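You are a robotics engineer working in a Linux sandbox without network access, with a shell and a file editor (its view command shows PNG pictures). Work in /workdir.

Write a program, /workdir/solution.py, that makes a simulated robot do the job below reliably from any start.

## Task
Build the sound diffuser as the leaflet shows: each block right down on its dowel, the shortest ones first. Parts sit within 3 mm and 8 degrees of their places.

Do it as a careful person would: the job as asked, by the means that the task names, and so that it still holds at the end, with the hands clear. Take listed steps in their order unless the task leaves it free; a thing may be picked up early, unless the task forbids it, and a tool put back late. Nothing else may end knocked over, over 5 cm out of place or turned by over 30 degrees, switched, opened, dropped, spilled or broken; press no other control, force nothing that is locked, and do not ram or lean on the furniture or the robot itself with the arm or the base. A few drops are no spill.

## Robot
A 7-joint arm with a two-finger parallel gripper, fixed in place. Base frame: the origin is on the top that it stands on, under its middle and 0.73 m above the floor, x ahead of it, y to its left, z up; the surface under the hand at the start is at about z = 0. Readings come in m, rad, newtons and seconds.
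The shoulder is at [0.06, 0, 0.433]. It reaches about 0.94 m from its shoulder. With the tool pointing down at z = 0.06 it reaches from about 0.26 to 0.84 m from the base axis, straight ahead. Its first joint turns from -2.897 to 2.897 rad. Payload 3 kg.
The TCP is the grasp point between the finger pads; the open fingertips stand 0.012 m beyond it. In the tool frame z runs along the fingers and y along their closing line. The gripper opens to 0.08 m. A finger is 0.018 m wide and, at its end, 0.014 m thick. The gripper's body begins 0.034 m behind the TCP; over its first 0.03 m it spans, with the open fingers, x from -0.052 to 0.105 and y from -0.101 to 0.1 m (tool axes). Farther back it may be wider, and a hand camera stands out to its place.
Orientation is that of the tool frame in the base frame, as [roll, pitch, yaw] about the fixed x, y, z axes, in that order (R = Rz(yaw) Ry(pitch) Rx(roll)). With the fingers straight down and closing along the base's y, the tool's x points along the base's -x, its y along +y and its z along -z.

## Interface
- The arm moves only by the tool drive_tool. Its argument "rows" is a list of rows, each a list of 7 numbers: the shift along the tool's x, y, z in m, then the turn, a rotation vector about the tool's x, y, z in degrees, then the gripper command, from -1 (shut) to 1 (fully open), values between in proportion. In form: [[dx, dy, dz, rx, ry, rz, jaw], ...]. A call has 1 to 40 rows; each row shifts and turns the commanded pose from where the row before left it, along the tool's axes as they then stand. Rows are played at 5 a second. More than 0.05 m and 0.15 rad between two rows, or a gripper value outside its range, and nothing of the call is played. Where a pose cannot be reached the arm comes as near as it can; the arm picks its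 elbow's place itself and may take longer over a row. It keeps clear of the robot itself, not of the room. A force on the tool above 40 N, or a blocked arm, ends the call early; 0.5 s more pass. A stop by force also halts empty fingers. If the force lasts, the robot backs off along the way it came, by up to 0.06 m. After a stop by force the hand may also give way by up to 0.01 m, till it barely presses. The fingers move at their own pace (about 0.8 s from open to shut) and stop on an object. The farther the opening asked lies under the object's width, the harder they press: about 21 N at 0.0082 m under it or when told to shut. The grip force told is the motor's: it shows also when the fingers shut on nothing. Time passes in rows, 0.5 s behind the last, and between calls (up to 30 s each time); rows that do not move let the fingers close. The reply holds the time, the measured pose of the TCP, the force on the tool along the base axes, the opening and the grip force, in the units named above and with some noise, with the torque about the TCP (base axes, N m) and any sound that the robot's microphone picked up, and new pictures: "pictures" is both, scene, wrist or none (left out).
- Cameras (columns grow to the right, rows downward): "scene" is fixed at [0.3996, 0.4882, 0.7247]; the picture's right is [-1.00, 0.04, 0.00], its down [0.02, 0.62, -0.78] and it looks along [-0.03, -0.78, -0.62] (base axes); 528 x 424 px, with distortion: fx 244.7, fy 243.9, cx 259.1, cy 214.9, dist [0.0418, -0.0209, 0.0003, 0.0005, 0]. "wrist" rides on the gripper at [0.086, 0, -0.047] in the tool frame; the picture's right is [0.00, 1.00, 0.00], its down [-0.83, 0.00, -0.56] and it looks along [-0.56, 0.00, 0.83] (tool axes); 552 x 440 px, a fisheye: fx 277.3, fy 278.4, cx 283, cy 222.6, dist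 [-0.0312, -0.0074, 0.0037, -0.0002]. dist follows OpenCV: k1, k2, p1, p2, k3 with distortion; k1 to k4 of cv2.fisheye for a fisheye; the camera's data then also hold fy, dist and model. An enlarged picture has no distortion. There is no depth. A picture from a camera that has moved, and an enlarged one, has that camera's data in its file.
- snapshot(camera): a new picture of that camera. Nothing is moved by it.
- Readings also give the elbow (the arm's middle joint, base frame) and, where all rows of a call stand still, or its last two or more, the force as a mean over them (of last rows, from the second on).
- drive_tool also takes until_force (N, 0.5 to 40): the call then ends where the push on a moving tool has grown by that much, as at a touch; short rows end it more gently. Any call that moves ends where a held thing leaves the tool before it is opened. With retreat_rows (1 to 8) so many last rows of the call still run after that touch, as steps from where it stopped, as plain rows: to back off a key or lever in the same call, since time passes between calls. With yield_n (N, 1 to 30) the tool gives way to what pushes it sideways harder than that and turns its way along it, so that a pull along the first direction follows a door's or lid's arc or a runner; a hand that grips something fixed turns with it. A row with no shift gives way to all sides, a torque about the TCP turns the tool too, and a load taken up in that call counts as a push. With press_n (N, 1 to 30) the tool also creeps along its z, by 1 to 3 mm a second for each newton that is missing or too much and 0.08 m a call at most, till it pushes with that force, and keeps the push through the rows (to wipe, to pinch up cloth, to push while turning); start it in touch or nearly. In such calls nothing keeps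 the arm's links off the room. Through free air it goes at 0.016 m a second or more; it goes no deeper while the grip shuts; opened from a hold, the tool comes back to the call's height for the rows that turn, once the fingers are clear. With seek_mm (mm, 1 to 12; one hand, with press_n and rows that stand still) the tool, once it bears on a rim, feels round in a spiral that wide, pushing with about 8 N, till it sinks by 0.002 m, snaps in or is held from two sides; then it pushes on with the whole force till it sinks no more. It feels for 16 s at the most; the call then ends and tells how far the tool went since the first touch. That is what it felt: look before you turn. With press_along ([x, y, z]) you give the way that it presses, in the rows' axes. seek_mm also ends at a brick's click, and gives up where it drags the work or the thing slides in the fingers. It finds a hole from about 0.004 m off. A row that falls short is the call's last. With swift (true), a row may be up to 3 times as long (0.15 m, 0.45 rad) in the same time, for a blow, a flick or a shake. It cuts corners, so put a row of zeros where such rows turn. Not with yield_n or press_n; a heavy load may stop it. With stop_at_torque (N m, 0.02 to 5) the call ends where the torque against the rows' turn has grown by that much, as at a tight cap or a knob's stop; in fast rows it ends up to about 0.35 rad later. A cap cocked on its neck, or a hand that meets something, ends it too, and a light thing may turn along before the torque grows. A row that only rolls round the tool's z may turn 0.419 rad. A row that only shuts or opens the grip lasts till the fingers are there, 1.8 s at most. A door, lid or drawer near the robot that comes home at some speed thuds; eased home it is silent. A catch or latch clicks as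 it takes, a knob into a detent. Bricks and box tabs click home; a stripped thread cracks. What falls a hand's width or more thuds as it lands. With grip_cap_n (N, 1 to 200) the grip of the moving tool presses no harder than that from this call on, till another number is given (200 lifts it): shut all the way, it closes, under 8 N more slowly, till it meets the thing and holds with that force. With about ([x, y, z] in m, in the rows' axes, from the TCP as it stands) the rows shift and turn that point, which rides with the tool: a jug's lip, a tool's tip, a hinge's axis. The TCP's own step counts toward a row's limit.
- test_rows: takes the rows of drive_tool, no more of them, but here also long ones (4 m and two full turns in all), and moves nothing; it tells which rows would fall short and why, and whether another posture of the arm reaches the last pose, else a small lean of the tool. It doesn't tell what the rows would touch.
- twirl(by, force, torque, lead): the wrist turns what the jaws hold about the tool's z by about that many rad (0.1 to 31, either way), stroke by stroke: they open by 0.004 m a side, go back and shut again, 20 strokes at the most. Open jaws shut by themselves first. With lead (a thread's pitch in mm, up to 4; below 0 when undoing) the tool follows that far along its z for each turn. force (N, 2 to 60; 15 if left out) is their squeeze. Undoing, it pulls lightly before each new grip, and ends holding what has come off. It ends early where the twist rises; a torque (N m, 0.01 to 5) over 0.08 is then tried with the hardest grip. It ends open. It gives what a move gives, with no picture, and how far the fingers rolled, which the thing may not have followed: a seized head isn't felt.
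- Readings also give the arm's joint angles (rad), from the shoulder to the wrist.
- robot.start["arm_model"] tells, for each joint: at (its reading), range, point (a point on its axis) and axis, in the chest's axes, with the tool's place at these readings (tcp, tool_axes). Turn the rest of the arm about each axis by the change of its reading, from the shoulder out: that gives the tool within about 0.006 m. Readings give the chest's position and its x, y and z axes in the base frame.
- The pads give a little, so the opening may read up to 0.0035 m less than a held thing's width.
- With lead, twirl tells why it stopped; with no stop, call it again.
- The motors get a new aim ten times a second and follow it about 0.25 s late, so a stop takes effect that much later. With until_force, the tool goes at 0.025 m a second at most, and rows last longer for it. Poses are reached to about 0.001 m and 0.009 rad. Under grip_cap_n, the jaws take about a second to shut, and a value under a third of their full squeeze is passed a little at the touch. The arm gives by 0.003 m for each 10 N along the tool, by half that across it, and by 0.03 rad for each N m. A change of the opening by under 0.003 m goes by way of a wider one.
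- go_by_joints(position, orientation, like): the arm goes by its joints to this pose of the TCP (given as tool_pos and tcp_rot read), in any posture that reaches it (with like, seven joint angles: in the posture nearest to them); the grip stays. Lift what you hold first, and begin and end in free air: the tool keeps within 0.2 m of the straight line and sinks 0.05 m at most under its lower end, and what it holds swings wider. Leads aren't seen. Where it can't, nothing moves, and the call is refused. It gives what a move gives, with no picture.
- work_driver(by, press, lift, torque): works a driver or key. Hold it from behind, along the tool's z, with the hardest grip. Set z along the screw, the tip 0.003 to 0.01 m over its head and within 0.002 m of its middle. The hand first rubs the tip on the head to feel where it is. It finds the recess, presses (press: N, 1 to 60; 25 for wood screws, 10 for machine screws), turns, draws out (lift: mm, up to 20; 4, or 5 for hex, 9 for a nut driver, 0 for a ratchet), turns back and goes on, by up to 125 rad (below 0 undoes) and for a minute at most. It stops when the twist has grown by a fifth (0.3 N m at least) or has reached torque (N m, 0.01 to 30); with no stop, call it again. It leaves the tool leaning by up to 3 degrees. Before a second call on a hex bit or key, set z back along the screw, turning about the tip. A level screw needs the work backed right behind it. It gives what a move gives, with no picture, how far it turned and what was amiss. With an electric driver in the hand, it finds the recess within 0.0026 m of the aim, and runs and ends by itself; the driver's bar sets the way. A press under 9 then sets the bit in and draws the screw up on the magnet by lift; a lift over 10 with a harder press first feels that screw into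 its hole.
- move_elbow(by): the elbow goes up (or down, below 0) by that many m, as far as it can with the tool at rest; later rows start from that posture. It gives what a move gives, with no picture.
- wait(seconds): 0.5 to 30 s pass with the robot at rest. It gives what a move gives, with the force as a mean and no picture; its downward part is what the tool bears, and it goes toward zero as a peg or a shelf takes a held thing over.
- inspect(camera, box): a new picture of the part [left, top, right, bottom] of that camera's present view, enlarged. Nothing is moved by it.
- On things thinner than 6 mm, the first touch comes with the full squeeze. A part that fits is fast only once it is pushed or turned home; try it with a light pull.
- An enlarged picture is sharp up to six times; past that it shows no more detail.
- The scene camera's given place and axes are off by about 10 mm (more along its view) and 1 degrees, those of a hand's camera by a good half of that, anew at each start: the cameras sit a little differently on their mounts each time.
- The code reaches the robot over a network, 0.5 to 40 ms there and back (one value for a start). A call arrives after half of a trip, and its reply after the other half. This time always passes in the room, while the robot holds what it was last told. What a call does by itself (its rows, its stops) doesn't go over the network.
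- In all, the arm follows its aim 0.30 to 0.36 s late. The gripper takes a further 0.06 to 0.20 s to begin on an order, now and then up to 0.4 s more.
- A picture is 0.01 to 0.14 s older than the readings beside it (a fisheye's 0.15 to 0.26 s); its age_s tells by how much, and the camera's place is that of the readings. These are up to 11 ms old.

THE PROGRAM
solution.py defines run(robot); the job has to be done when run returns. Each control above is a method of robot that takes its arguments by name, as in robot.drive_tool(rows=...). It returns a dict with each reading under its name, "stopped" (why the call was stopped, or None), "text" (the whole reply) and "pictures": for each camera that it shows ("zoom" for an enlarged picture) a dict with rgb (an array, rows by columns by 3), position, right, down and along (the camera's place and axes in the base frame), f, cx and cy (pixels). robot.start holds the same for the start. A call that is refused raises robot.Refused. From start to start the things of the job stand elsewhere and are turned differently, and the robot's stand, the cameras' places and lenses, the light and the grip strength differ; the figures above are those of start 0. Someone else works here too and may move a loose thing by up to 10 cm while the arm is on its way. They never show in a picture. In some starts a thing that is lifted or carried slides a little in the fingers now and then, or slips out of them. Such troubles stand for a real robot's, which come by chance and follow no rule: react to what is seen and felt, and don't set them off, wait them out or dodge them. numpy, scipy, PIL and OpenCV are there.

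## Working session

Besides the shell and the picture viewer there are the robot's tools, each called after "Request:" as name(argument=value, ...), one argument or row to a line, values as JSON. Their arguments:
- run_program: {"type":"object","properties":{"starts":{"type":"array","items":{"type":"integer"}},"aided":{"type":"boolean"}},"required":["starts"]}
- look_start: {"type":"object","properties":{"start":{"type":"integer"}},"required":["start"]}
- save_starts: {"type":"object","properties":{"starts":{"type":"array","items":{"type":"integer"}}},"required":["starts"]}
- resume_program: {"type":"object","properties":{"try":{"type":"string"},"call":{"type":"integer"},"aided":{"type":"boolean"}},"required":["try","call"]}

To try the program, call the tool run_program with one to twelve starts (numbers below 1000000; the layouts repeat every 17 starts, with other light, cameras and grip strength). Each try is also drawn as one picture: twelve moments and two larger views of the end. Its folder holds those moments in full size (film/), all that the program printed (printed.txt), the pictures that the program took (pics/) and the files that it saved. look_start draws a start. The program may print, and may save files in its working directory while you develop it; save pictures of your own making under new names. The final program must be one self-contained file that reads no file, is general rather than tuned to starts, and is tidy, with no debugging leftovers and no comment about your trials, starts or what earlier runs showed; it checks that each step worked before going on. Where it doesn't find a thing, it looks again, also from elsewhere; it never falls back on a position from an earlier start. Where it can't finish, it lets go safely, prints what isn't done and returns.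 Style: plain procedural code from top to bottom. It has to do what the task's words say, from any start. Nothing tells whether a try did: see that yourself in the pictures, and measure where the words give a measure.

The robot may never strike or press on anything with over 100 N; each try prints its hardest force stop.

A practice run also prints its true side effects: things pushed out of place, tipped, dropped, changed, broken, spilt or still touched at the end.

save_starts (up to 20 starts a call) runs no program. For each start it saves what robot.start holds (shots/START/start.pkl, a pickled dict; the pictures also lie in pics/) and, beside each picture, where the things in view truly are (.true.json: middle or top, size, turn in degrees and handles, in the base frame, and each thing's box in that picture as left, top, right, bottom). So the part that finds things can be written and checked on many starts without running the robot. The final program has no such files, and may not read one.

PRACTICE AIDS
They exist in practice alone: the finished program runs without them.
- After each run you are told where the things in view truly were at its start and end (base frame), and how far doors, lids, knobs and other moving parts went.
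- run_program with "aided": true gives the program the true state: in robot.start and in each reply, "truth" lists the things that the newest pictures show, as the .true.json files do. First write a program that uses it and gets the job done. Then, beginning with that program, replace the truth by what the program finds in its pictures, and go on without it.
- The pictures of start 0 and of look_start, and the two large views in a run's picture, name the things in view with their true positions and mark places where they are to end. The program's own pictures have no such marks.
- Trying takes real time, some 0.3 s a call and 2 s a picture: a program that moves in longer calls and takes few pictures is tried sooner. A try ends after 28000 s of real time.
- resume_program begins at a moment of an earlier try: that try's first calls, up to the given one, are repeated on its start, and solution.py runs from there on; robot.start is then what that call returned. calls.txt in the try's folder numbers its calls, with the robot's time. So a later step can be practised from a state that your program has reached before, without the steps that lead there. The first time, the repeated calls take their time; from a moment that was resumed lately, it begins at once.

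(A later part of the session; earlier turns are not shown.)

Request:
run_program(
  starts=[1,2,3,4,7,8,10,13,15,22,23,26],
  aided=true,
)

```text
start 1: the program ran to its end; ended at 24 s after 23 calls; force stops 0; side effects: none; picture: runs/010_start1/film.png
truly, at the start (base frame, m): cream diffuser block middle [0.322, 0.075, 0.024], turned -132.0 degrees; cream diffuser block middle [0.272, 0.024, 0.024], turned -136.0 degrees; cream diffuser block middle [0.221, -0.027, 0.024], turned -138.0 degrees; teal diffuser block middle [0.371, 0.027, 0.037], turned -139.0 degrees; teal diffuser block middle [0.32, -0.024, 0.037], turned -130.0 degrees; teal diffuser block middle [0.269, -0.075, 0.037], turned -133.0 degrees; teal diffuser block middle [0.419, -0.021, 0.037], turned -137.0 degrees; orange diffuser block middle [0.001, -0.246, 0.049], turned -140.0 degrees; orange diffuser block middle [-0.052, -0.396, 0.049], turned -137.0 degrees; brown diffuser block middle [-0.001, -0.345, 0.062], turned -134.0 degrees; brown diffuser block middle [0.05, -0.294, 0.062], turned -137.0 degrees; brown diffuser block middle [0.0, -0.461, 0.062], turned -28.0 degrees; brown diffuser block middle [0.047, -0.393, 0.062], turned -137.0 degrees; diffuser leaflet middle [0.46, -0.118, 0.148], turned -135.0 degrees; sliding door middle [0.325, -0.368, 0.311], slid to 0.97 (shut 0.0, open 0.97); diffuser back plate middle [0.159, -0.185, 0.026], turned -135.0 degrees
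truly, at the end (base frame, m): cream diffuser block middle [0.322, 0.075, 0.024], turned -132.0 degrees; cream diffuser block middle [0.272, 0.024, 0.024], turned -136.0 degrees; cream diffuser block middle [0.221, -0.027, 0.024], turned -138.0 degrees; teal diffuser block middle [0.371, 0.027, 0.037], turned -139.0 degrees; teal diffuser block middle [0.32, -0.024, 0.037], turned -130.0 degrees; teal diffuser block middle [0.269, -0.075, 0.037], turned -133.0 degrees; teal diffuser block middle [0.419, -0.021, 0.037], turned -137.0 degrees; orange diffuser block middle [0.001, -0.246, 0.049], turned -140.0 degrees; orange diffuser block middle [-0.052, -0.396, 0.049], turned -137.0 degrees; brown diffuser block middle [-0.001, -0.345, 0.062], turned -134.0 degrees; brown diffuser block middle [0.05, -0.294, 0.062], turned -137.0 degrees; brown diffuser block middle [0.0, -0.461, 0.062], turned -28.0 degrees; brown diffuser block middle [0.047, -0.393, 0.062], turned -137.0 degrees
truly, parts that move: sliding door slides from 0 (shut) to 970 (open) mm: 970 at the start, 970 to 970 on the way, 970 at the end
[-0.471, -0.565, 0.066, 2.939, 0.037, 1.114, -0.031]
3.2 [-0.412, -0.559, -0.002, 2.936, -0.002, 1.112, 0.0]
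dict_keys(['stopped', 'text', 'taken', 'truth', 'pictures'])

start 2: the program ran to its end; ended at 25 s after 22 calls; force stops 0; side effects: none; picture: runs/010_start2/film.png
truly, at the start (base frame, m): cream diffuser block middle [0.322, 0.075, 0.024], turned -132.0 degrees; cream diffuser block middle [0.272, 0.024, 0.024], turned -136.0 degrees; cream diffuser block middle [0.221, -0.027, 0.024], turned -138.0 degrees; teal diffuser block middle [0.398, 0.043, 0.037], turned 138.0 degrees; teal diffuser block middle [0.32, -0.024, 0.037], turned -130.0 degrees; teal diffuser block middle [0.269, -0.075, 0.037], turned -133.0 degrees; teal diffuser block middle [0.445, 0.006, 0.037], turned -112.0 degrees; orange diffuser block middle [-0.1, -0.348, 0.049], turned -138.0 degrees; orange diffuser block middle [-0.049, -0.297, 0.049], turned -132.0 degrees; orange diffuser block middle [0.001, -0.246, 0.049], turned -140.0 degrees; orange diffuser block middle [-0.052, -0.396, 0.049], turned -137.0 degrees; brown diffuser block middle [-0.001, -0.345, 0.062], turned -134.0 degrees; brown diffuser block middle [0.05, -0.294, 0.062], turned -137.0 degrees; brown diffuser block middle [-0.021, -0.451, 0.062], turned -171.0 degrees; brown diffuser block middle [0.047, -0.393, 0.062], turned -137.0 degrees; sliding door middle [0.325, -0.368, 0.311], slid to 0.97 (shut 0.0, open 0.97)
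truly, at the end (base frame, m): cream diffuser block middle [0.322, 0.075, 0.024], turned -132.0 degrees; cream diffuser block middle [0.272, 0.024, 0.024], turned -136.0 degrees; cream diffuser block middle [0.221, -0.027, 0.024], turned -138.0 degrees; teal diffuser block middle [0.398, 0.043, 0.037], turned 138.0 degrees; teal diffuser block middle [0.32, -0.024, 0.037], turned -130.0 degrees; teal diffuser block middle [0.269, -0.075, 0.037], turned -133.0 degrees; teal diffuser block middle [0.445, 0.006, 0.037], turned -112.0 degrees; orange diffuser block middle [-0.049, -0.297, 0.049], turned -132.0 degrees; orange diffuser block middle [0.001, -0.246, 0.049], turned -140.0 degrees; orange diffuser block middle [-0.052, -0.396, 0.049], turned -137.0 degrees; brown diffuser block middle [-0.001, -0.345, 0.062], turned -134.0 degrees; brown diffuser block middle [0.05, -0.294, 0.062], turned -137.0 degrees; brown diffuser block middle [-0.021, -0.451, 0.062], turned -171.0 degrees; brown diffuser block middle [0.047, -0.393, 0.062], turned -137.0 degrees; iron heat dial middle [0.781, 0.315, 0.169], turned to 0.0 degrees (shut 0.0, open 270.0)
truly, parts that move: sliding door slides from 0 (shut) to 970 (open) mm: 970 at the start, 970 to 970 on the way, 970 at the end; iron heat dial turns from 0 (shut) to 270 (open) degrees: 0 at the start, 0 to 0 on the way, 0 at the end
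[-0.534, -0.757, -0.805, 2.908, -0.485, 1.244, 0.421]
5.5 [-1.225, -0.557, -0.028, 2.934, -0.016, 1.114, 0.014]
dict_keys(['stopped', 'text', 'taken', 'truth', 'pictures'])

start 3: the program ran to its end; ended at 26 s after 24 calls; force stops 0; side effects: none; picture: runs/010_start3/film.png
truly, at the start (base frame, m): cream diffuser block middle [0.322, 0.075, 0.024], turned -132.0 degrees; cream diffuser block middle [0.272, 0.024, 0.024], turned -136.0 degrees; cream diffuser block middle [0.221, -0.027, 0.024], turned -138.0 degrees; teal diffuser block middle [0.356, 0.016, 0.037], turned 138.0 degrees; teal diffuser block middle [0.32, -0.024, 0.037], turned -130.0 degrees; teal diffuser block middle [0.269, -0.075, 0.037], turned -133.0 degrees; teal diffuser block middle [0.419, -0.021, 0.037], turned -137.0 degrees; orange diffuser block middle [-0.049, -0.297, 0.049], turned -132.0 degrees; orange diffuser block middle [0.001, -0.246, 0.049], turned -140.0 degrees; orange diffuser block middle [-0.052, -0.396, 0.049], turned -137.0 degrees; brown diffuser block middle [-0.001, -0.345, 0.062], turned -134.0 degrees; brown diffuser block middle [0.049, -0.294, 0.062], turned -137.0 degrees; brown diffuser block middle [-0.004, -0.444, 0.062], turned -137.0 degrees; brown diffuser block middle [0.047, -0.393, 0.062], turned -137.0 degrees; diffuser leaflet middle [0.46, -0.118, 0.148], turned -135.0 degrees; iron heat dial middle [0.781, 0.315, 0.169], turned to 0.0 degrees (shut 0.0, open 270.0)
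truly, at the end (base frame, m): cream diffuser block middle [0.322, 0.075, 0.024], turned -132.0 degrees; cream diffuser block middle [0.272, 0.024, 0.024], turned -136.0 degrees; cream diffuser block middle [0.221, -0.027, 0.024], turned -138.0 degrees; teal diffuser block middle [0.356, 0.016, 0.037], turned 138.0 degrees; teal diffuser block middle [0.32, -0.024, 0.037], turned -130.0 degrees; teal diffuser block middle [0.269, -0.075, 0.037], turned -133.0 degrees; teal diffuser block middle [0.419, -0.021, 0.037], turned -137.0 degrees; orange diffuser block middle [-0.049, -0.297, 0.049], turned -132.0 degrees; orange diffuser block middle [0.001, -0.246, 0.049], turned -140.0 degrees; orange diffuser block middle [-0.052, -0.396, 0.049], turned -137.0 degrees; brown diffuser block middle [-0.001, -0.345, 0.062], turned -134.0 degrees; brown diffuser block middle [0.049, -0.294, 0.062], turned -137.0 degrees; brown diffuser block middle [-0.004, -0.444, 0.062], turned -137.0 degrees; brown diffuser block middle [0.047, -0.393, 0.062], turned -137.0 degrees; iron heat dial middle [0.781, 0.315, 0.169], turned to 0.0 degrees (shut 0.0, open 270.0)
truly, parts that move: iron heat dial turns from 0 (shut) to 270 (open) degrees: 0 at the start, 0 to 0 on the way, 0 at the end; sliding door slides from 0 (shut) to 970 (open) mm: 970 at the start, 970 to 970 on the way, 970 at the end
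[0.328, -0.579, 0.0, 2.92, 0.003, 1.148, 0.005]
3.1 [0.325, -0.557, -0.003, 2.934, 0.0, 1.114, 0.0]
dict_keys(['stopped', 'text', 'taken', 'truth', 'pictures'])

start 4: the program ran to its end; ended at 24 s after 23 calls; force stops 0; side effects: none; picture: runs/010_start4/film.png
truly, at the start (base frame, m): cream diffuser block middle [0.322, 0.075, 0.024], turned -132.0 degrees; cream diffuser block middle [0.272, 0.024, 0.024], turned -136.0 degrees; cream diffuser block middle [0.221, -0.027, 0.024], turned -138.0 degrees; teal diffuser block middle [0.371, 0.027, 0.037], turned -139.0 degrees; teal diffuser block middle [0.332, -0.028, 0.037], turned -8.0 degrees; teal diffuser block middle [0.269, -0.075, 0.037], turned -133.0 degrees; teal diffuser block middle [0.419, -0.021, 0.037], turned -137.0 degrees; orange diffuser block middle [-0.049, -0.297, 0.049], turned -132.0 degrees; orange diffuser block middle [0.001, -0.246, 0.049], turned -140.0 degrees; orange diffuser block middle [-0.052, -0.396, 0.049], turned -137.0 degrees; brown diffuser block middle [-0.001, -0.345, 0.062], turned -134.0 degrees; brown diffuser block middle [0.05, -0.294, 0.062], turned -137.0 degrees; brown diffuser block middle [-0.004, -0.444, 0.062], turned -137.0 degrees; brown diffuser block middle [0.047, -0.393, 0.062], turned -137.0 degrees; sliding door middle [0.325, -0.368, 0.311], slid to 0.97 (shut 0.0, open 0.97); diffuser leaflet middle [0.46, -0.118, 0.148], turned -135.0 degrees
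truly, at the end (base frame, m): cream diffuser block middle [0.322, 0.075, 0.024], turned -132.0 degrees; cream diffuser block middle [0.272, 0.024, 0.024], turned -136.0 degrees; cream diffuser block middle [0.221, -0.027, 0.024], turned -138.0 degrees; teal diffuser block middle [0.371, 0.027, 0.037], turned -139.0 degrees; teal diffuser block middle [0.332, -0.028, 0.037], turned -8.0 degrees; teal diffuser block middle [0.269, -0.075, 0.037], turned -133.0 degrees; teal diffuser block middle [0.419, -0.021, 0.037], turned -137.0 degrees; orange diffuser block middle [0.001, -0.246, 0.049], turned -140.0 degrees; orange diffuser block middle [-0.052, -0.396, 0.049], turned -137.0 degrees; brown diffuser block middle [-0.001, -0.345, 0.062], turned -134.0 degrees; brown diffuser block middle [0.05, -0.294, 0.062], turned -137.0 degrees; brown diffuser block middle [-0.004, -0.444, 0.062], turned -137.0 degrees; brown diffuser block middle [0.047, -0.393, 0.062], turned -137.0 degrees
truly, parts that move: sliding door slides from 0 (shut) to 970 (open) mm: 970 at the start, 970 to 970 on the way, 970 at the end
[-0.541, -0.66, 0.063, 2.873, 0.033, 1.276, -0.035]
3.2 [-0.466, -0.559, -0.01, 2.936, -0.005, 1.115, 0.005]
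dict_keys(['stopped', 'text', 'taken', 'truth', 'pictures'])

start 7: the program ran to its end; ended at 25 s after 24 calls; force stops 0; side effects: none; picture: runs/010_start7/film.png
truly, at the start (base frame, m): cream diffuser block middle [0.322, 0.075, 0.024], turned -132.0 degrees; cream diffuser block middle [0.272, 0.024, 0.024], turned -136.0 degrees; cream diffuser block middle [0.221, -0.027, 0.024], turned -138.0 degrees; teal diffuser block middle [0.371, 0.027, 0.037], turned -139.0 degrees; teal diffuser block middle [0.32, -0.024, 0.037], turned -130.0 degrees; teal diffuser block middle [0.269, -0.075, 0.037], turned -133.0 degrees; teal diffuser block middle [0.419, -0.021, 0.037], turned -137.0 degrees; orange diffuser block middle [-0.049, -0.297, 0.049], turned -132.0 degrees; orange diffuser block middle [0.001, -0.246, 0.049], turned -140.0 degrees; orange diffuser block middle [-0.052, -0.396, 0.049], turned -137.0 degrees; brown diffuser block middle [-0.001, -0.345, 0.062], turned -134.0 degrees; brown diffuser block middle [0.05, -0.294, 0.062], turned -137.0 degrees; brown diffuser block middle [-0.059, -0.472, 0.062], turned -27.0 degrees; brown diffuser block middle [0.047, -0.393, 0.062], turned -137.0 degrees; diffuser leaflet middle [0.46, -0.118, 0.148], turned -135.0 degrees; iron heat dial middle [0.781, 0.315, 0.169], turned to 0.0 degrees (shut 0.0, open 270.0)
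truly, at the end (base frame, m): cream diffuser block middle [0.322, 0.075, 0.024], turned -132.0 degrees; cream diffuser block middle [0.272, 0.024, 0.024], turned -136.0 degrees; cream diffuser block middle [0.221, -0.027, 0.024], turned -138.0 degrees; teal diffuser block middle [0.371, 0.027, 0.037], turned -139.0 degrees; teal diffuser block middle [0.32, -0.024, 0.037], turned -130.0 degrees; teal diffuser block middle [0.269, -0.075, 0.037], turned -133.0 degrees; teal diffuser block middle [0.419, -0.021, 0.037], turned -137.0 degrees; orange diffuser block middle [0.001, -0.246, 0.049], turned -140.0 degrees; brown diffuser block middle [-0.001, -0.345, 0.062], turned -134.0 degrees; brown diffuser block middle [0.05, -0.294, 0.062], turned -137.0 degrees; brown diffuser block middle [0.047, -0.393, 0.062], turned -137.0 degrees; iron heat dial middle [0.781, 0.315, 0.169], turned to 0.0 degrees (shut 0.0, open 270.0)
truly, parts that move: iron heat dial turns from 0 (shut) to 270 (open) degrees: 0 at the start, 0 to 0 on the way, 0 at the end; sliding door slides from 0 (shut) to 970 (open) mm: 970 at the start, 970 to 970 on the way, 970 at the end
[0.391, -0.555, -0.003, 2.936, 0.002, 1.11, 0.0]
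3.1 [0.391, -0.557, -0.003, 2.934, 0.002, 1.114, 0.002]
dict_keys(['stopped', 'text', 'taken', 'truth', 'pictures'])

start 8: the program ran to its end; ended at 26 s after 24 calls; force stops 0; side effects: none; picture: runs/010_start8/film.png
truly, at the start (base frame, m): cream diffuser block middle [0.322, 0.075, 0.024], turned -132.0 degrees; cream diffuser block middle [0.272, 0.024, 0.024], turned -136.0 degrees; cream diffuser block middle [0.221, -0.027, 0.024], turned -138.0 degrees; teal diffuser block middle [0.371, 0.027, 0.037], turned -139.0 degrees; teal diffuser block middle [0.339, -0.024, 0.037], turned 21.0 degrees; teal diffuser block middle [0.269, -0.075, 0.037], turned -133.0 degrees; teal diffuser block middle [0.429, 0.003, 0.037], turned 113.0 degrees; orange diffuser block middle [-0.049, -0.297, 0.049], turned -132.0 degrees; orange diffuser block middle [0.001, -0.246, 0.049], turned -140.0 degrees; orange diffuser block middle [-0.052, -0.396, 0.049], turned -137.0 degrees; brown diffuser block middle [-0.001, -0.345, 0.062], turned -134.0 degrees; brown diffuser block middle [0.05, -0.294, 0.062], turned -137.0 degrees; brown diffuser block middle [-0.004, -0.444, 0.062], turned -137.0 degrees; brown diffuser block middle [0.047, -0.393, 0.062], turned -137.0 degrees; diffuser leaflet middle [0.46, -0.118, 0.148], turned -135.0 degrees; sliding door middle [0.325, -0.368, 0.311], slid to 0.97 (shut 0.0, open 0.97)
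truly, at the end (base frame, m): cream diffuser block middle [0.322, 0.075, 0.024], turned -132.0 degrees; cream diffuser block middle [0.272, 0.024, 0.024], turned -136.0 degrees; cream diffuser block middle [0.221, -0.027, 0.024], turned -138.0 degrees; teal diffuser block middle [0.371, 0.027, 0.037], turned -139.0 degrees; teal diffuser block middle [0.339, -0.024, 0.037], turned 21.0 degrees; teal diffuser block middle [0.269, -0.075, 0.037], turned -133.0 degrees; teal diffuser block middle [0.429, 0.003, 0.037], turned 113.0 degrees; orange diffuser block middle [-0.049, -0.297, 0.049], turned -132.0 degrees; orange diffuser block middle [0.001, -0.246, 0.049], turned -140.0 degrees; orange diffuser block middle [-0.052, -0.396, 0.049], turned -137.0 degrees; brown diffuser block middle [-0.001, -0.345, 0.062], turned -134.0 degrees; brown diffuser block middle [0.05, -0.294, 0.062], turned -137.0 degrees; brown diffuser block middle [-0.004, -0.444, 0.062], turned -137.0 degrees; brown diffuser block middle [0.047, -0.393, 0.062], turned -137.0 degrees
truly, parts that move: sliding door slides from 0 (shut) to 970 (open) mm: 970 at the start, 970 to 970 on the way, 970 at the end
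[0.024, -0.665, 0.021, 2.862, 0.009, 1.297, -0.012]
3.0 [0.024, -0.553, 0.023, 2.932, 0.01, 1.115, -0.01]
dict_keys(['stopped', 'text', 'taken', 'truth', 'pictures'])

start 10: the program ran to its end; ended at 23 s after 22 calls; force stops 0; side effects: none; picture: runs/010_start10/film.png
truly, at the start (base frame, m): cream diffuser block middle [0.322, 0.075, 0.024], turned -132.0 degrees; cream diffuser block middle [0.272, 0.024, 0.024], turned -136.0 degrees; cream diffuser block middle [0.221, -0.027, 0.024], turned -138.0 degrees; teal diffuser block middle [0.371, 0.027, 0.037], turned -139.0 degrees; teal diffuser block middle [0.32, -0.024, 0.037], turned -130.0 degrees; teal diffuser block middle [0.269, -0.075, 0.037], turned -133.0 degrees; teal diffuser block middle [0.419, -0.021, 0.037], turned -137.0 degrees; orange diffuser block middle [-0.1, -0.348, 0.049], turned -138.0 degrees; orange diffuser block middle [-0.049, -0.297, 0.049], turned -132.0 degrees; orange diffuser block middle [0.001, -0.246, 0.049], turned -140.0 degrees; orange diffuser block middle [-0.052, -0.396, 0.049], turned -137.0 degrees; brown diffuser block middle [-0.001, -0.345, 0.062], turned -134.0 degrees; brown diffuser block middle [0.049, -0.294, 0.062], turned -137.0 degrees; brown diffuser block middle [-0.004, -0.444, 0.062], turned -137.0 degrees; brown diffuser block middle [0.047, -0.393, 0.062], turned -137.0 degrees; sliding door middle [0.324, -0.368, 0.311], slid to 0.97 (shut 0.0, open 0.97)
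truly, at the end (base frame, m): cream diffuser block middle [0.322, 0.075, 0.024], turned -132.0 degrees; cream diffuser block middle [0.272, 0.024, 0.024], turned -136.0 degrees; cream diffuser block middle [0.221, -0.027, 0.024], turned -138.0 degrees; teal diffuser block middle [0.371, 0.027, 0.037], turned -139.0 degrees; teal diffuser block middle [0.32, -0.024, 0.037], turned -130.0 degrees; teal diffuser block middle [0.269, -0.075, 0.037], turned -133.0 degrees; teal diffuser block middle [0.419, -0.021, 0.037], turned -137.0 degrees; orange diffuser block middle [0.001, -0.246, 0.049], turned -140.0 degrees; brown diffuser block middle [0.049, -0.294, 0.062], turned -137.0 degrees
truly, parts that move: sliding door slides from 0 (shut) to 970 (open) mm: 970 at the start, 970 to 970 on the way, 970 at the end
[-1.525, -0.567, 0.166, 2.937, 0.091, 1.114, -0.073]
4.7 [-1.36, -0.562, -0.026, 2.937, -0.016, 1.11, 0.012]
dict_keys(['stopped', 'text', 'taken', 'truth', 'pictures'])

start 13: the program ran to its end; ended at 24 s after 23 calls; force stops 0; side effects: none; picture: runs/010_start13/film.png
truly, at the start (base frame, m): cream diffuser block middle [0.322, 0.075, 0.024], turned -132.0 degrees; cream diffuser block middle [0.272, 0.024, 0.024], turned -136.0 degrees; cream diffuser block middle [0.221, -0.027, 0.024], turned -138.0 degrees; teal diffuser block middle [0.371, 0.027, 0.037], turned -139.0 degrees; teal diffuser block middle [0.32, -0.024, 0.037], turned -130.0 degrees; teal diffuser block middle [0.269, -0.075, 0.037], turned -133.0 degrees; teal diffuser block middle [0.419, -0.021, 0.037], turned -137.0 degrees; orange diffuser block middle [-0.049, -0.297, 0.049], turned -132.0 degrees; orange diffuser block middle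 [0.001, -0.246, 0.049], turned -140.0 degrees; orange diffuser block middle [-0.052, -0.396, 0.049], turned -137.0 degrees; brown diffuser block middle [-0.001, -0.345, 0.062], turned -134.0 degrees; brown diffuser block middle [0.05, -0.294, 0.062], turned -137.0 degrees; brown diffuser block middle [-0.004, -0.444, 0.062], turned -137.0 degrees; brown diffuser block middle [0.047, -0.393, 0.062], turned -137.0 degrees; diffuser leaflet middle [0.46, -0.118, 0.148], turned -135.0 degrees; sliding door middle [0.325, -0.368, 0.311], slid to 0.97 (shut 0.0, open 0.97)
truly, at the end (base frame, m): cream diffuser block middle [0.322, 0.075, 0.024], turned -132.0 degrees; cream diffuser block middle [0.272, 0.024, 0.024], turned -136.0 degrees; cream diffuser block middle [0.221, -0.027, 0.024], turned -138.0 degrees; teal diffuser block middle [0.371, 0.027, 0.037], turned -139.0 degrees; teal diffuser block middle [0.32, -0.024, 0.037], turned -130.0 degrees; teal diffuser block middle [0.269, -0.075, 0.037], turned -133.0 degrees; teal diffuser block middle [0.419, -0.021, 0.037], turned -137.0 degrees; orange diffuser block middle [0.001, -0.246, 0.049], turned -140.0 degrees; orange diffuser block middle [-0.052, -0.396, 0.049], turned -137.0 degrees; brown diffuser block middle [-0.001, -0.345, 0.062], turned -134.0 degrees; brown diffuser block middle [0.05, -0.294, 0.062], turned -137.0 degrees; brown diffuser block middle [-0.004, -0.444, 0.062], turned -137.0 degrees; brown diffuser block middle [0.047, -0.393, 0.062], turned -137.0 degrees
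truly, parts that move: sliding door slides from 0 (shut) to 970 (open) mm: 970 at the start, 970 to 970 on the way, 970 at the end
[-0.066, -0.677, 0.007, 2.861, 0.0, 1.304, -0.009]
2.9 [-0.065, -0.557, 0.009, 2.936, 0.003, 1.11, -0.003]
dict_keys(['stopped', 'text', 'taken', 'truth', 'pictures'])

start 15: the program ran to its end; ended at 24 s after 22 calls; force stops 0; side effects: none; picture: runs/010_start15/film.png
truly, at the start (base frame, m): cream diffuser block middle [0.322, 0.075, 0.024], turned -132.0 degrees; cream diffuser block middle [0.272, 0.024, 0.024], turned -136.0 degrees; cream diffuser block middle [0.221, -0.027, 0.024], turned -138.0 degrees; teal diffuser block middle [0.371, 0.027, 0.037], turned -139.0 degrees; teal diffuser block middle [0.32, -0.024, 0.037], turned -130.0 degrees; teal diffuser block middle [0.269, -0.075, 0.037], turned -133.0 degrees; teal diffuser block middle [0.419, -0.021, 0.037], turned -137.0 degrees; orange diffuser block middle [-0.1, -0.348, 0.049], turned -138.0 degrees; orange diffuser block middle [-0.049, -0.297, 0.049], turned -132.0 degrees; orange diffuser block middle [0.001, -0.246, 0.049], turned -140.0 degrees; orange diffuser block middle [-0.052, -0.396, 0.049], turned -137.0 degrees; brown diffuser block middle [-0.001, -0.345, 0.062], turned -134.0 degrees; brown diffuser block middle [0.05, -0.294, 0.062], turned -137.0 degrees; brown diffuser block middle [-0.004, -0.444, 0.062], turned -137.0 degrees; brown diffuser block middle [0.047, -0.393, 0.062], turned -137.0 degrees; sliding door middle [0.325, -0.368, 0.311], slid to 0.97 (shut 0.0, open 0.97)
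truly, at the end (base frame, m): cream diffuser block middle [0.322, 0.075, 0.024], turned -132.0 degrees; cream diffuser block middle [0.272, 0.024, 0.024], turned -136.0 degrees; cream diffuser block middle [0.221, -0.027, 0.024], turned -138.0 degrees; teal diffuser block middle [0.371, 0.027, 0.037], turned -139.0 degrees; teal diffuser block middle [0.32, -0.024, 0.037], turned -130.0 degrees; teal diffuser block middle [0.269, -0.075, 0.037], turned -133.0 degrees; teal diffuser block middle [0.419, -0.021, 0.037], turned -137.0 degrees; orange diffuser block middle [-0.049, -0.297, 0.049], turned -132.0 degrees; orange diffuser block middle [0.001, -0.246, 0.049], turned -140.0 degrees; orange diffuser block middle [-0.052, -0.396, 0.049], turned -137.0 degrees; brown diffuser block middle [-0.001, -0.345, 0.062], turned -134.0 degrees; brown diffuser block middle [0.05, -0.294, 0.062], turned -137.0 degrees; brown diffuser block middle [-0.004, -0.444, 0.062], turned -137.0 degrees; brown diffuser block middle [0.047, -0.393, 0.062], turned -137.0 degrees
truly, parts that move: sliding door slides from 0 (shut) to 970 (open) mm: 970 at the start, 970 to 970 on the way, 970 at the end
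[-0.311, -0.805, -0.895, 2.902, -0.559, 1.271, 0.485]
5.4 [-1.082, -0.56, -0.03, 2.937, -0.016, 1.112, 0.014]
dict_keys(['stopped', 'text', 'taken', 'truth', 'pictures'])

start 22: the program ran to its end; ended at 24 s after 23 calls; force stops 0; side effects: none; picture: runs/010_start22/film.png
truly, at the start (base frame, m): cream diffuser block middle [0.322, 0.075, 0.024], turned -132.0 degrees; cream diffuser block middle [0.272, 0.024, 0.024], turned -136.0 degrees; cream diffuser block middle [0.221, -0.027, 0.024], turned -138.0 degrees; teal diffuser block middle [0.371, 0.027, 0.037], turned -139.0 degrees; teal diffuser block middle [0.322, -0.014, 0.037], turned 6.0 degrees; teal diffuser block middle [0.269, -0.075, 0.037], turned -133.0 degrees; teal diffuser block middle [0.419, -0.021, 0.037], turned -137.0 degrees; orange diffuser block middle [-0.049, -0.297, 0.049], turned -132.0 degrees; orange diffuser block middle [0.001, -0.246, 0.049], turned -140.0 degrees; orange diffuser block middle [-0.052, -0.396, 0.049], turned -137.0 degrees; brown diffuser block middle [-0.001, -0.345, 0.062], turned -134.0 degrees; brown diffuser block middle [0.05, -0.294, 0.062], turned -137.0 degrees; brown diffuser block middle [-0.004, -0.444, 0.062], turned -137.0 degrees; brown diffuser block middle [0.047, -0.393, 0.062], turned -137.0 degrees; diffuser leaflet middle [0.46, -0.118, 0.148], turned -135.0 degrees; sliding door middle [0.325, -0.368, 0.311], slid to 0.97 (shut 0.0, open 0.97)
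truly, at the end (base frame, m): cream diffuser block middle [0.322, 0.075, 0.024], turned -132.0 degrees; cream diffuser block middle [0.272, 0.024, 0.024], turned -136.0 degrees; cream diffuser block middle [0.221, -0.027, 0.024], turned -138.0 degrees; teal diffuser block middle [0.371, 0.027, 0.037], turned -139.0 degrees; teal diffuser block middle [0.322, -0.014, 0.037], turned 6.0 degrees; teal diffuser block middle [0.269, -0.075, 0.037], turned -133.0 degrees; teal diffuser block middle [0.419, -0.021, 0.037], turned -137.0 degrees; orange diffuser block middle [0.001, -0.246, 0.049], turned -140.0 degrees; brown diffuser block middle [0.05, -0.294, 0.062], turned -137.0 degrees
truly, parts that move: sliding door slides from 0 (shut) to 970 (open) mm: 970 at the start, 970 to 970 on the way, 970 at the end
[0.099, -0.579, -0.162, 2.929, -0.091, 1.136, 0.08]
3.4 [-0.047, -0.559, 0.0, 2.936, -0.002, 1.112, 0.003]
dict_keys(['stopped', 'text', 'taken', 'truth', 'pictures'])

start 23: the program ran to its end; ended at 24 s after 23 calls; force stops 0; side effects: none; picture: runs/010_start23/film.png
truly, at the start (base frame, m): cream diffuser block middle [0.339, 0.084, 0.024], turned -145.0 degrees; cream diffuser block middle [0.272, 0.024, 0.024], turned -136.0 degrees; cream diffuser block middle [0.221, -0.027, 0.024], turned -138.0 degrees; teal diffuser block middle [0.371, 0.027, 0.037], turned -139.0 degrees; teal diffuser block middle [0.32, -0.024, 0.037], turned -130.0 degrees; teal diffuser block middle [0.269, -0.075, 0.037], turned -133.0 degrees; teal diffuser block middle [0.419, -0.021, 0.037], turned -137.0 degrees; orange diffuser block middle [-0.049, -0.297, 0.049], turned -132.0 degrees; orange diffuser block middle [0.001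, -0.246, 0.049], turned -140.0 degrees; orange diffuser block middle [-0.052, -0.396, 0.049], turned -137.0 degrees; brown diffuser block middle [-0.001, -0.345, 0.062], turned -134.0 degrees; brown diffuser block middle [0.05, -0.294, 0.062], turned -137.0 degrees; brown diffuser block middle [-0.004, -0.444, 0.062], turned -137.0 degrees; brown diffuser block middle [0.047, -0.393, 0.062], turned -137.0 degrees; diffuser leaflet middle [0.46, -0.118, 0.148], turned -135.0 degrees; sliding door middle [0.325, -0.368, 0.311], slid to 0.97 (shut 0.0, open 0.97)
truly, at the end (base frame, m): cream diffuser block middle [0.339, 0.084, 0.024], turned -145.0 degrees; cream diffuser block middle [0.272, 0.024, 0.024], turned -136.0 degrees; cream diffuser block middle [0.221, -0.027, 0.024], turned -138.0 degrees; teal diffuser block middle [0.371, 0.027, 0.037], turned -139.0 degrees; teal diffuser block middle [0.32, -0.024, 0.037], turned -130.0 degrees; teal diffuser block middle [0.269, -0.075, 0.037], turned -133.0 degrees; teal diffuser block middle [0.419, -0.021, 0.037], turned -137.0 degrees; orange diffuser block middle [-0.049, -0.297, 0.049], turned -132.0 degrees; orange diffuser block middle [0.001, -0.246, 0.049], turned -140.0 degrees; orange diffuser block middle [-0.052, -0.396, 0.049], turned -137.0 degrees; brown diffuser block middle [-0.001, -0.345, 0.062], turned -134.0 degrees; brown diffuser block middle [0.05, -0.294, 0.062], turned -137.0 degrees; brown diffuser block middle [-0.004, -0.444, 0.062], turned -137.0 degrees; brown diffuser block middle [0.047, -0.393, 0.062], turned -137.0 degrees; iron heat dial middle [0.781, 0.315, 0.169], turned to 0.0 degrees (shut 0.0, open 270.0)
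truly, parts that move: sliding door slides from 0 (shut) to 970 (open) mm: 970 at the start, 970 to 970 on the way, 970 at the end; iron heat dial turns from 0 (shut) to 270 (open) degrees: 0 at the start, 0 to 0 on the way, 0 at the end
[-0.089, -0.665, 0.005, 2.876, 0.005, 1.278, -0.007]
3.4 [-0.089, -0.559, 0.005, 2.934, 0.005, 1.115, -0.007]
dict_keys(['stopped', 'text', 'taken', 'truth', 'pictures'])

start 26: the program ran to its end; ended at 24 s after 23 calls; force stops 0; side effects: none; picture: runs/010_start26/film.png
truly, at the start (base frame, m): cream diffuser block middle [0.322, 0.075, 0.024], turned -132.0 degrees; cream diffuser block middle [0.272, 0.024, 0.024], turned -136.0 degrees; cream diffuser block middle [0.221, -0.027, 0.024], turned -138.0 degrees; teal diffuser block middle [0.371, 0.027, 0.037], turned -139.0 degrees; teal diffuser block middle [0.32, -0.024, 0.037], turned -130.0 degrees; teal diffuser block middle [0.269, -0.075, 0.037], turned -133.0 degrees; teal diffuser block middle [0.419, -0.021, 0.037], turned -137.0 degrees; orange diffuser block middle [-0.049, -0.297, 0.049], turned -132.0 degrees; orange diffuser block middle [0.001, -0.246, 0.049], turned -140.0 degrees; orange diffuser block middle [-0.052, -0.396, 0.049], turned -137.0 degrees; brown diffuser block middle [-0.001, -0.345, 0.062], turned -134.0 degrees; brown diffuser block middle [0.049, -0.294, 0.062], turned -137.0 degrees; brown diffuser block middle [-0.004, -0.444, 0.062], turned -137.0 degrees; brown diffuser block middle [0.047, -0.393, 0.062], turned -137.0 degrees; diffuser leaflet middle [0.46, -0.118, 0.148], turned -135.0 degrees; sliding door middle [0.324, -0.368, 0.311], slid to 0.97 (shut 0.0, open 0.97)
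truly, at the end (base frame, m): cream diffuser block middle [0.322, 0.075, 0.024], turned -132.0 degrees; cream diffuser block middle [0.272, 0.024, 0.024], turned -136.0 degrees; cream diffuser block middle [0.221, -0.027, 0.024], turned -138.0 degrees; teal diffuser block middle [0.371, 0.027, 0.037], turned -139.0 degrees; teal diffuser block middle [0.32, -0.024, 0.037], turned -130.0 degrees; teal diffuser block middle [0.269, -0.075, 0.037], turned -133.0 degrees; teal diffuser block middle [0.419, -0.021, 0.037], turned -137.0 degrees; orange diffuser block middle [0.001, -0.246, 0.049], turned -140.0 degrees; orange diffuser block middle [-0.052, -0.396, 0.049], turned -137.0 degrees; brown diffuser block middle [-0.001, -0.345, 0.062], turned -134.0 degrees; brown diffuser block middle [0.049, -0.294, 0.062], turned -137.0 degrees; brown diffuser block middle [-0.004, -0.444, 0.062], turned -137.0 degrees; brown diffuser block middle [0.047, -0.393, 0.062], turned -137.0 degrees
truly, parts that move: sliding door slides from 0 (shut) to 970 (open) mm: 970 at the start, 970 to 970 on the way, 970 at the end
[-0.321, -0.553, 0.033, 2.932, 0.019, 1.108, -0.012]
2.8 [-0.293, -0.557, 0.002, 2.936, 0.0, 1.11, 0.002]
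dict_keys(['stopped', 'text', 'taken', 'truth', 'pictures'])
```

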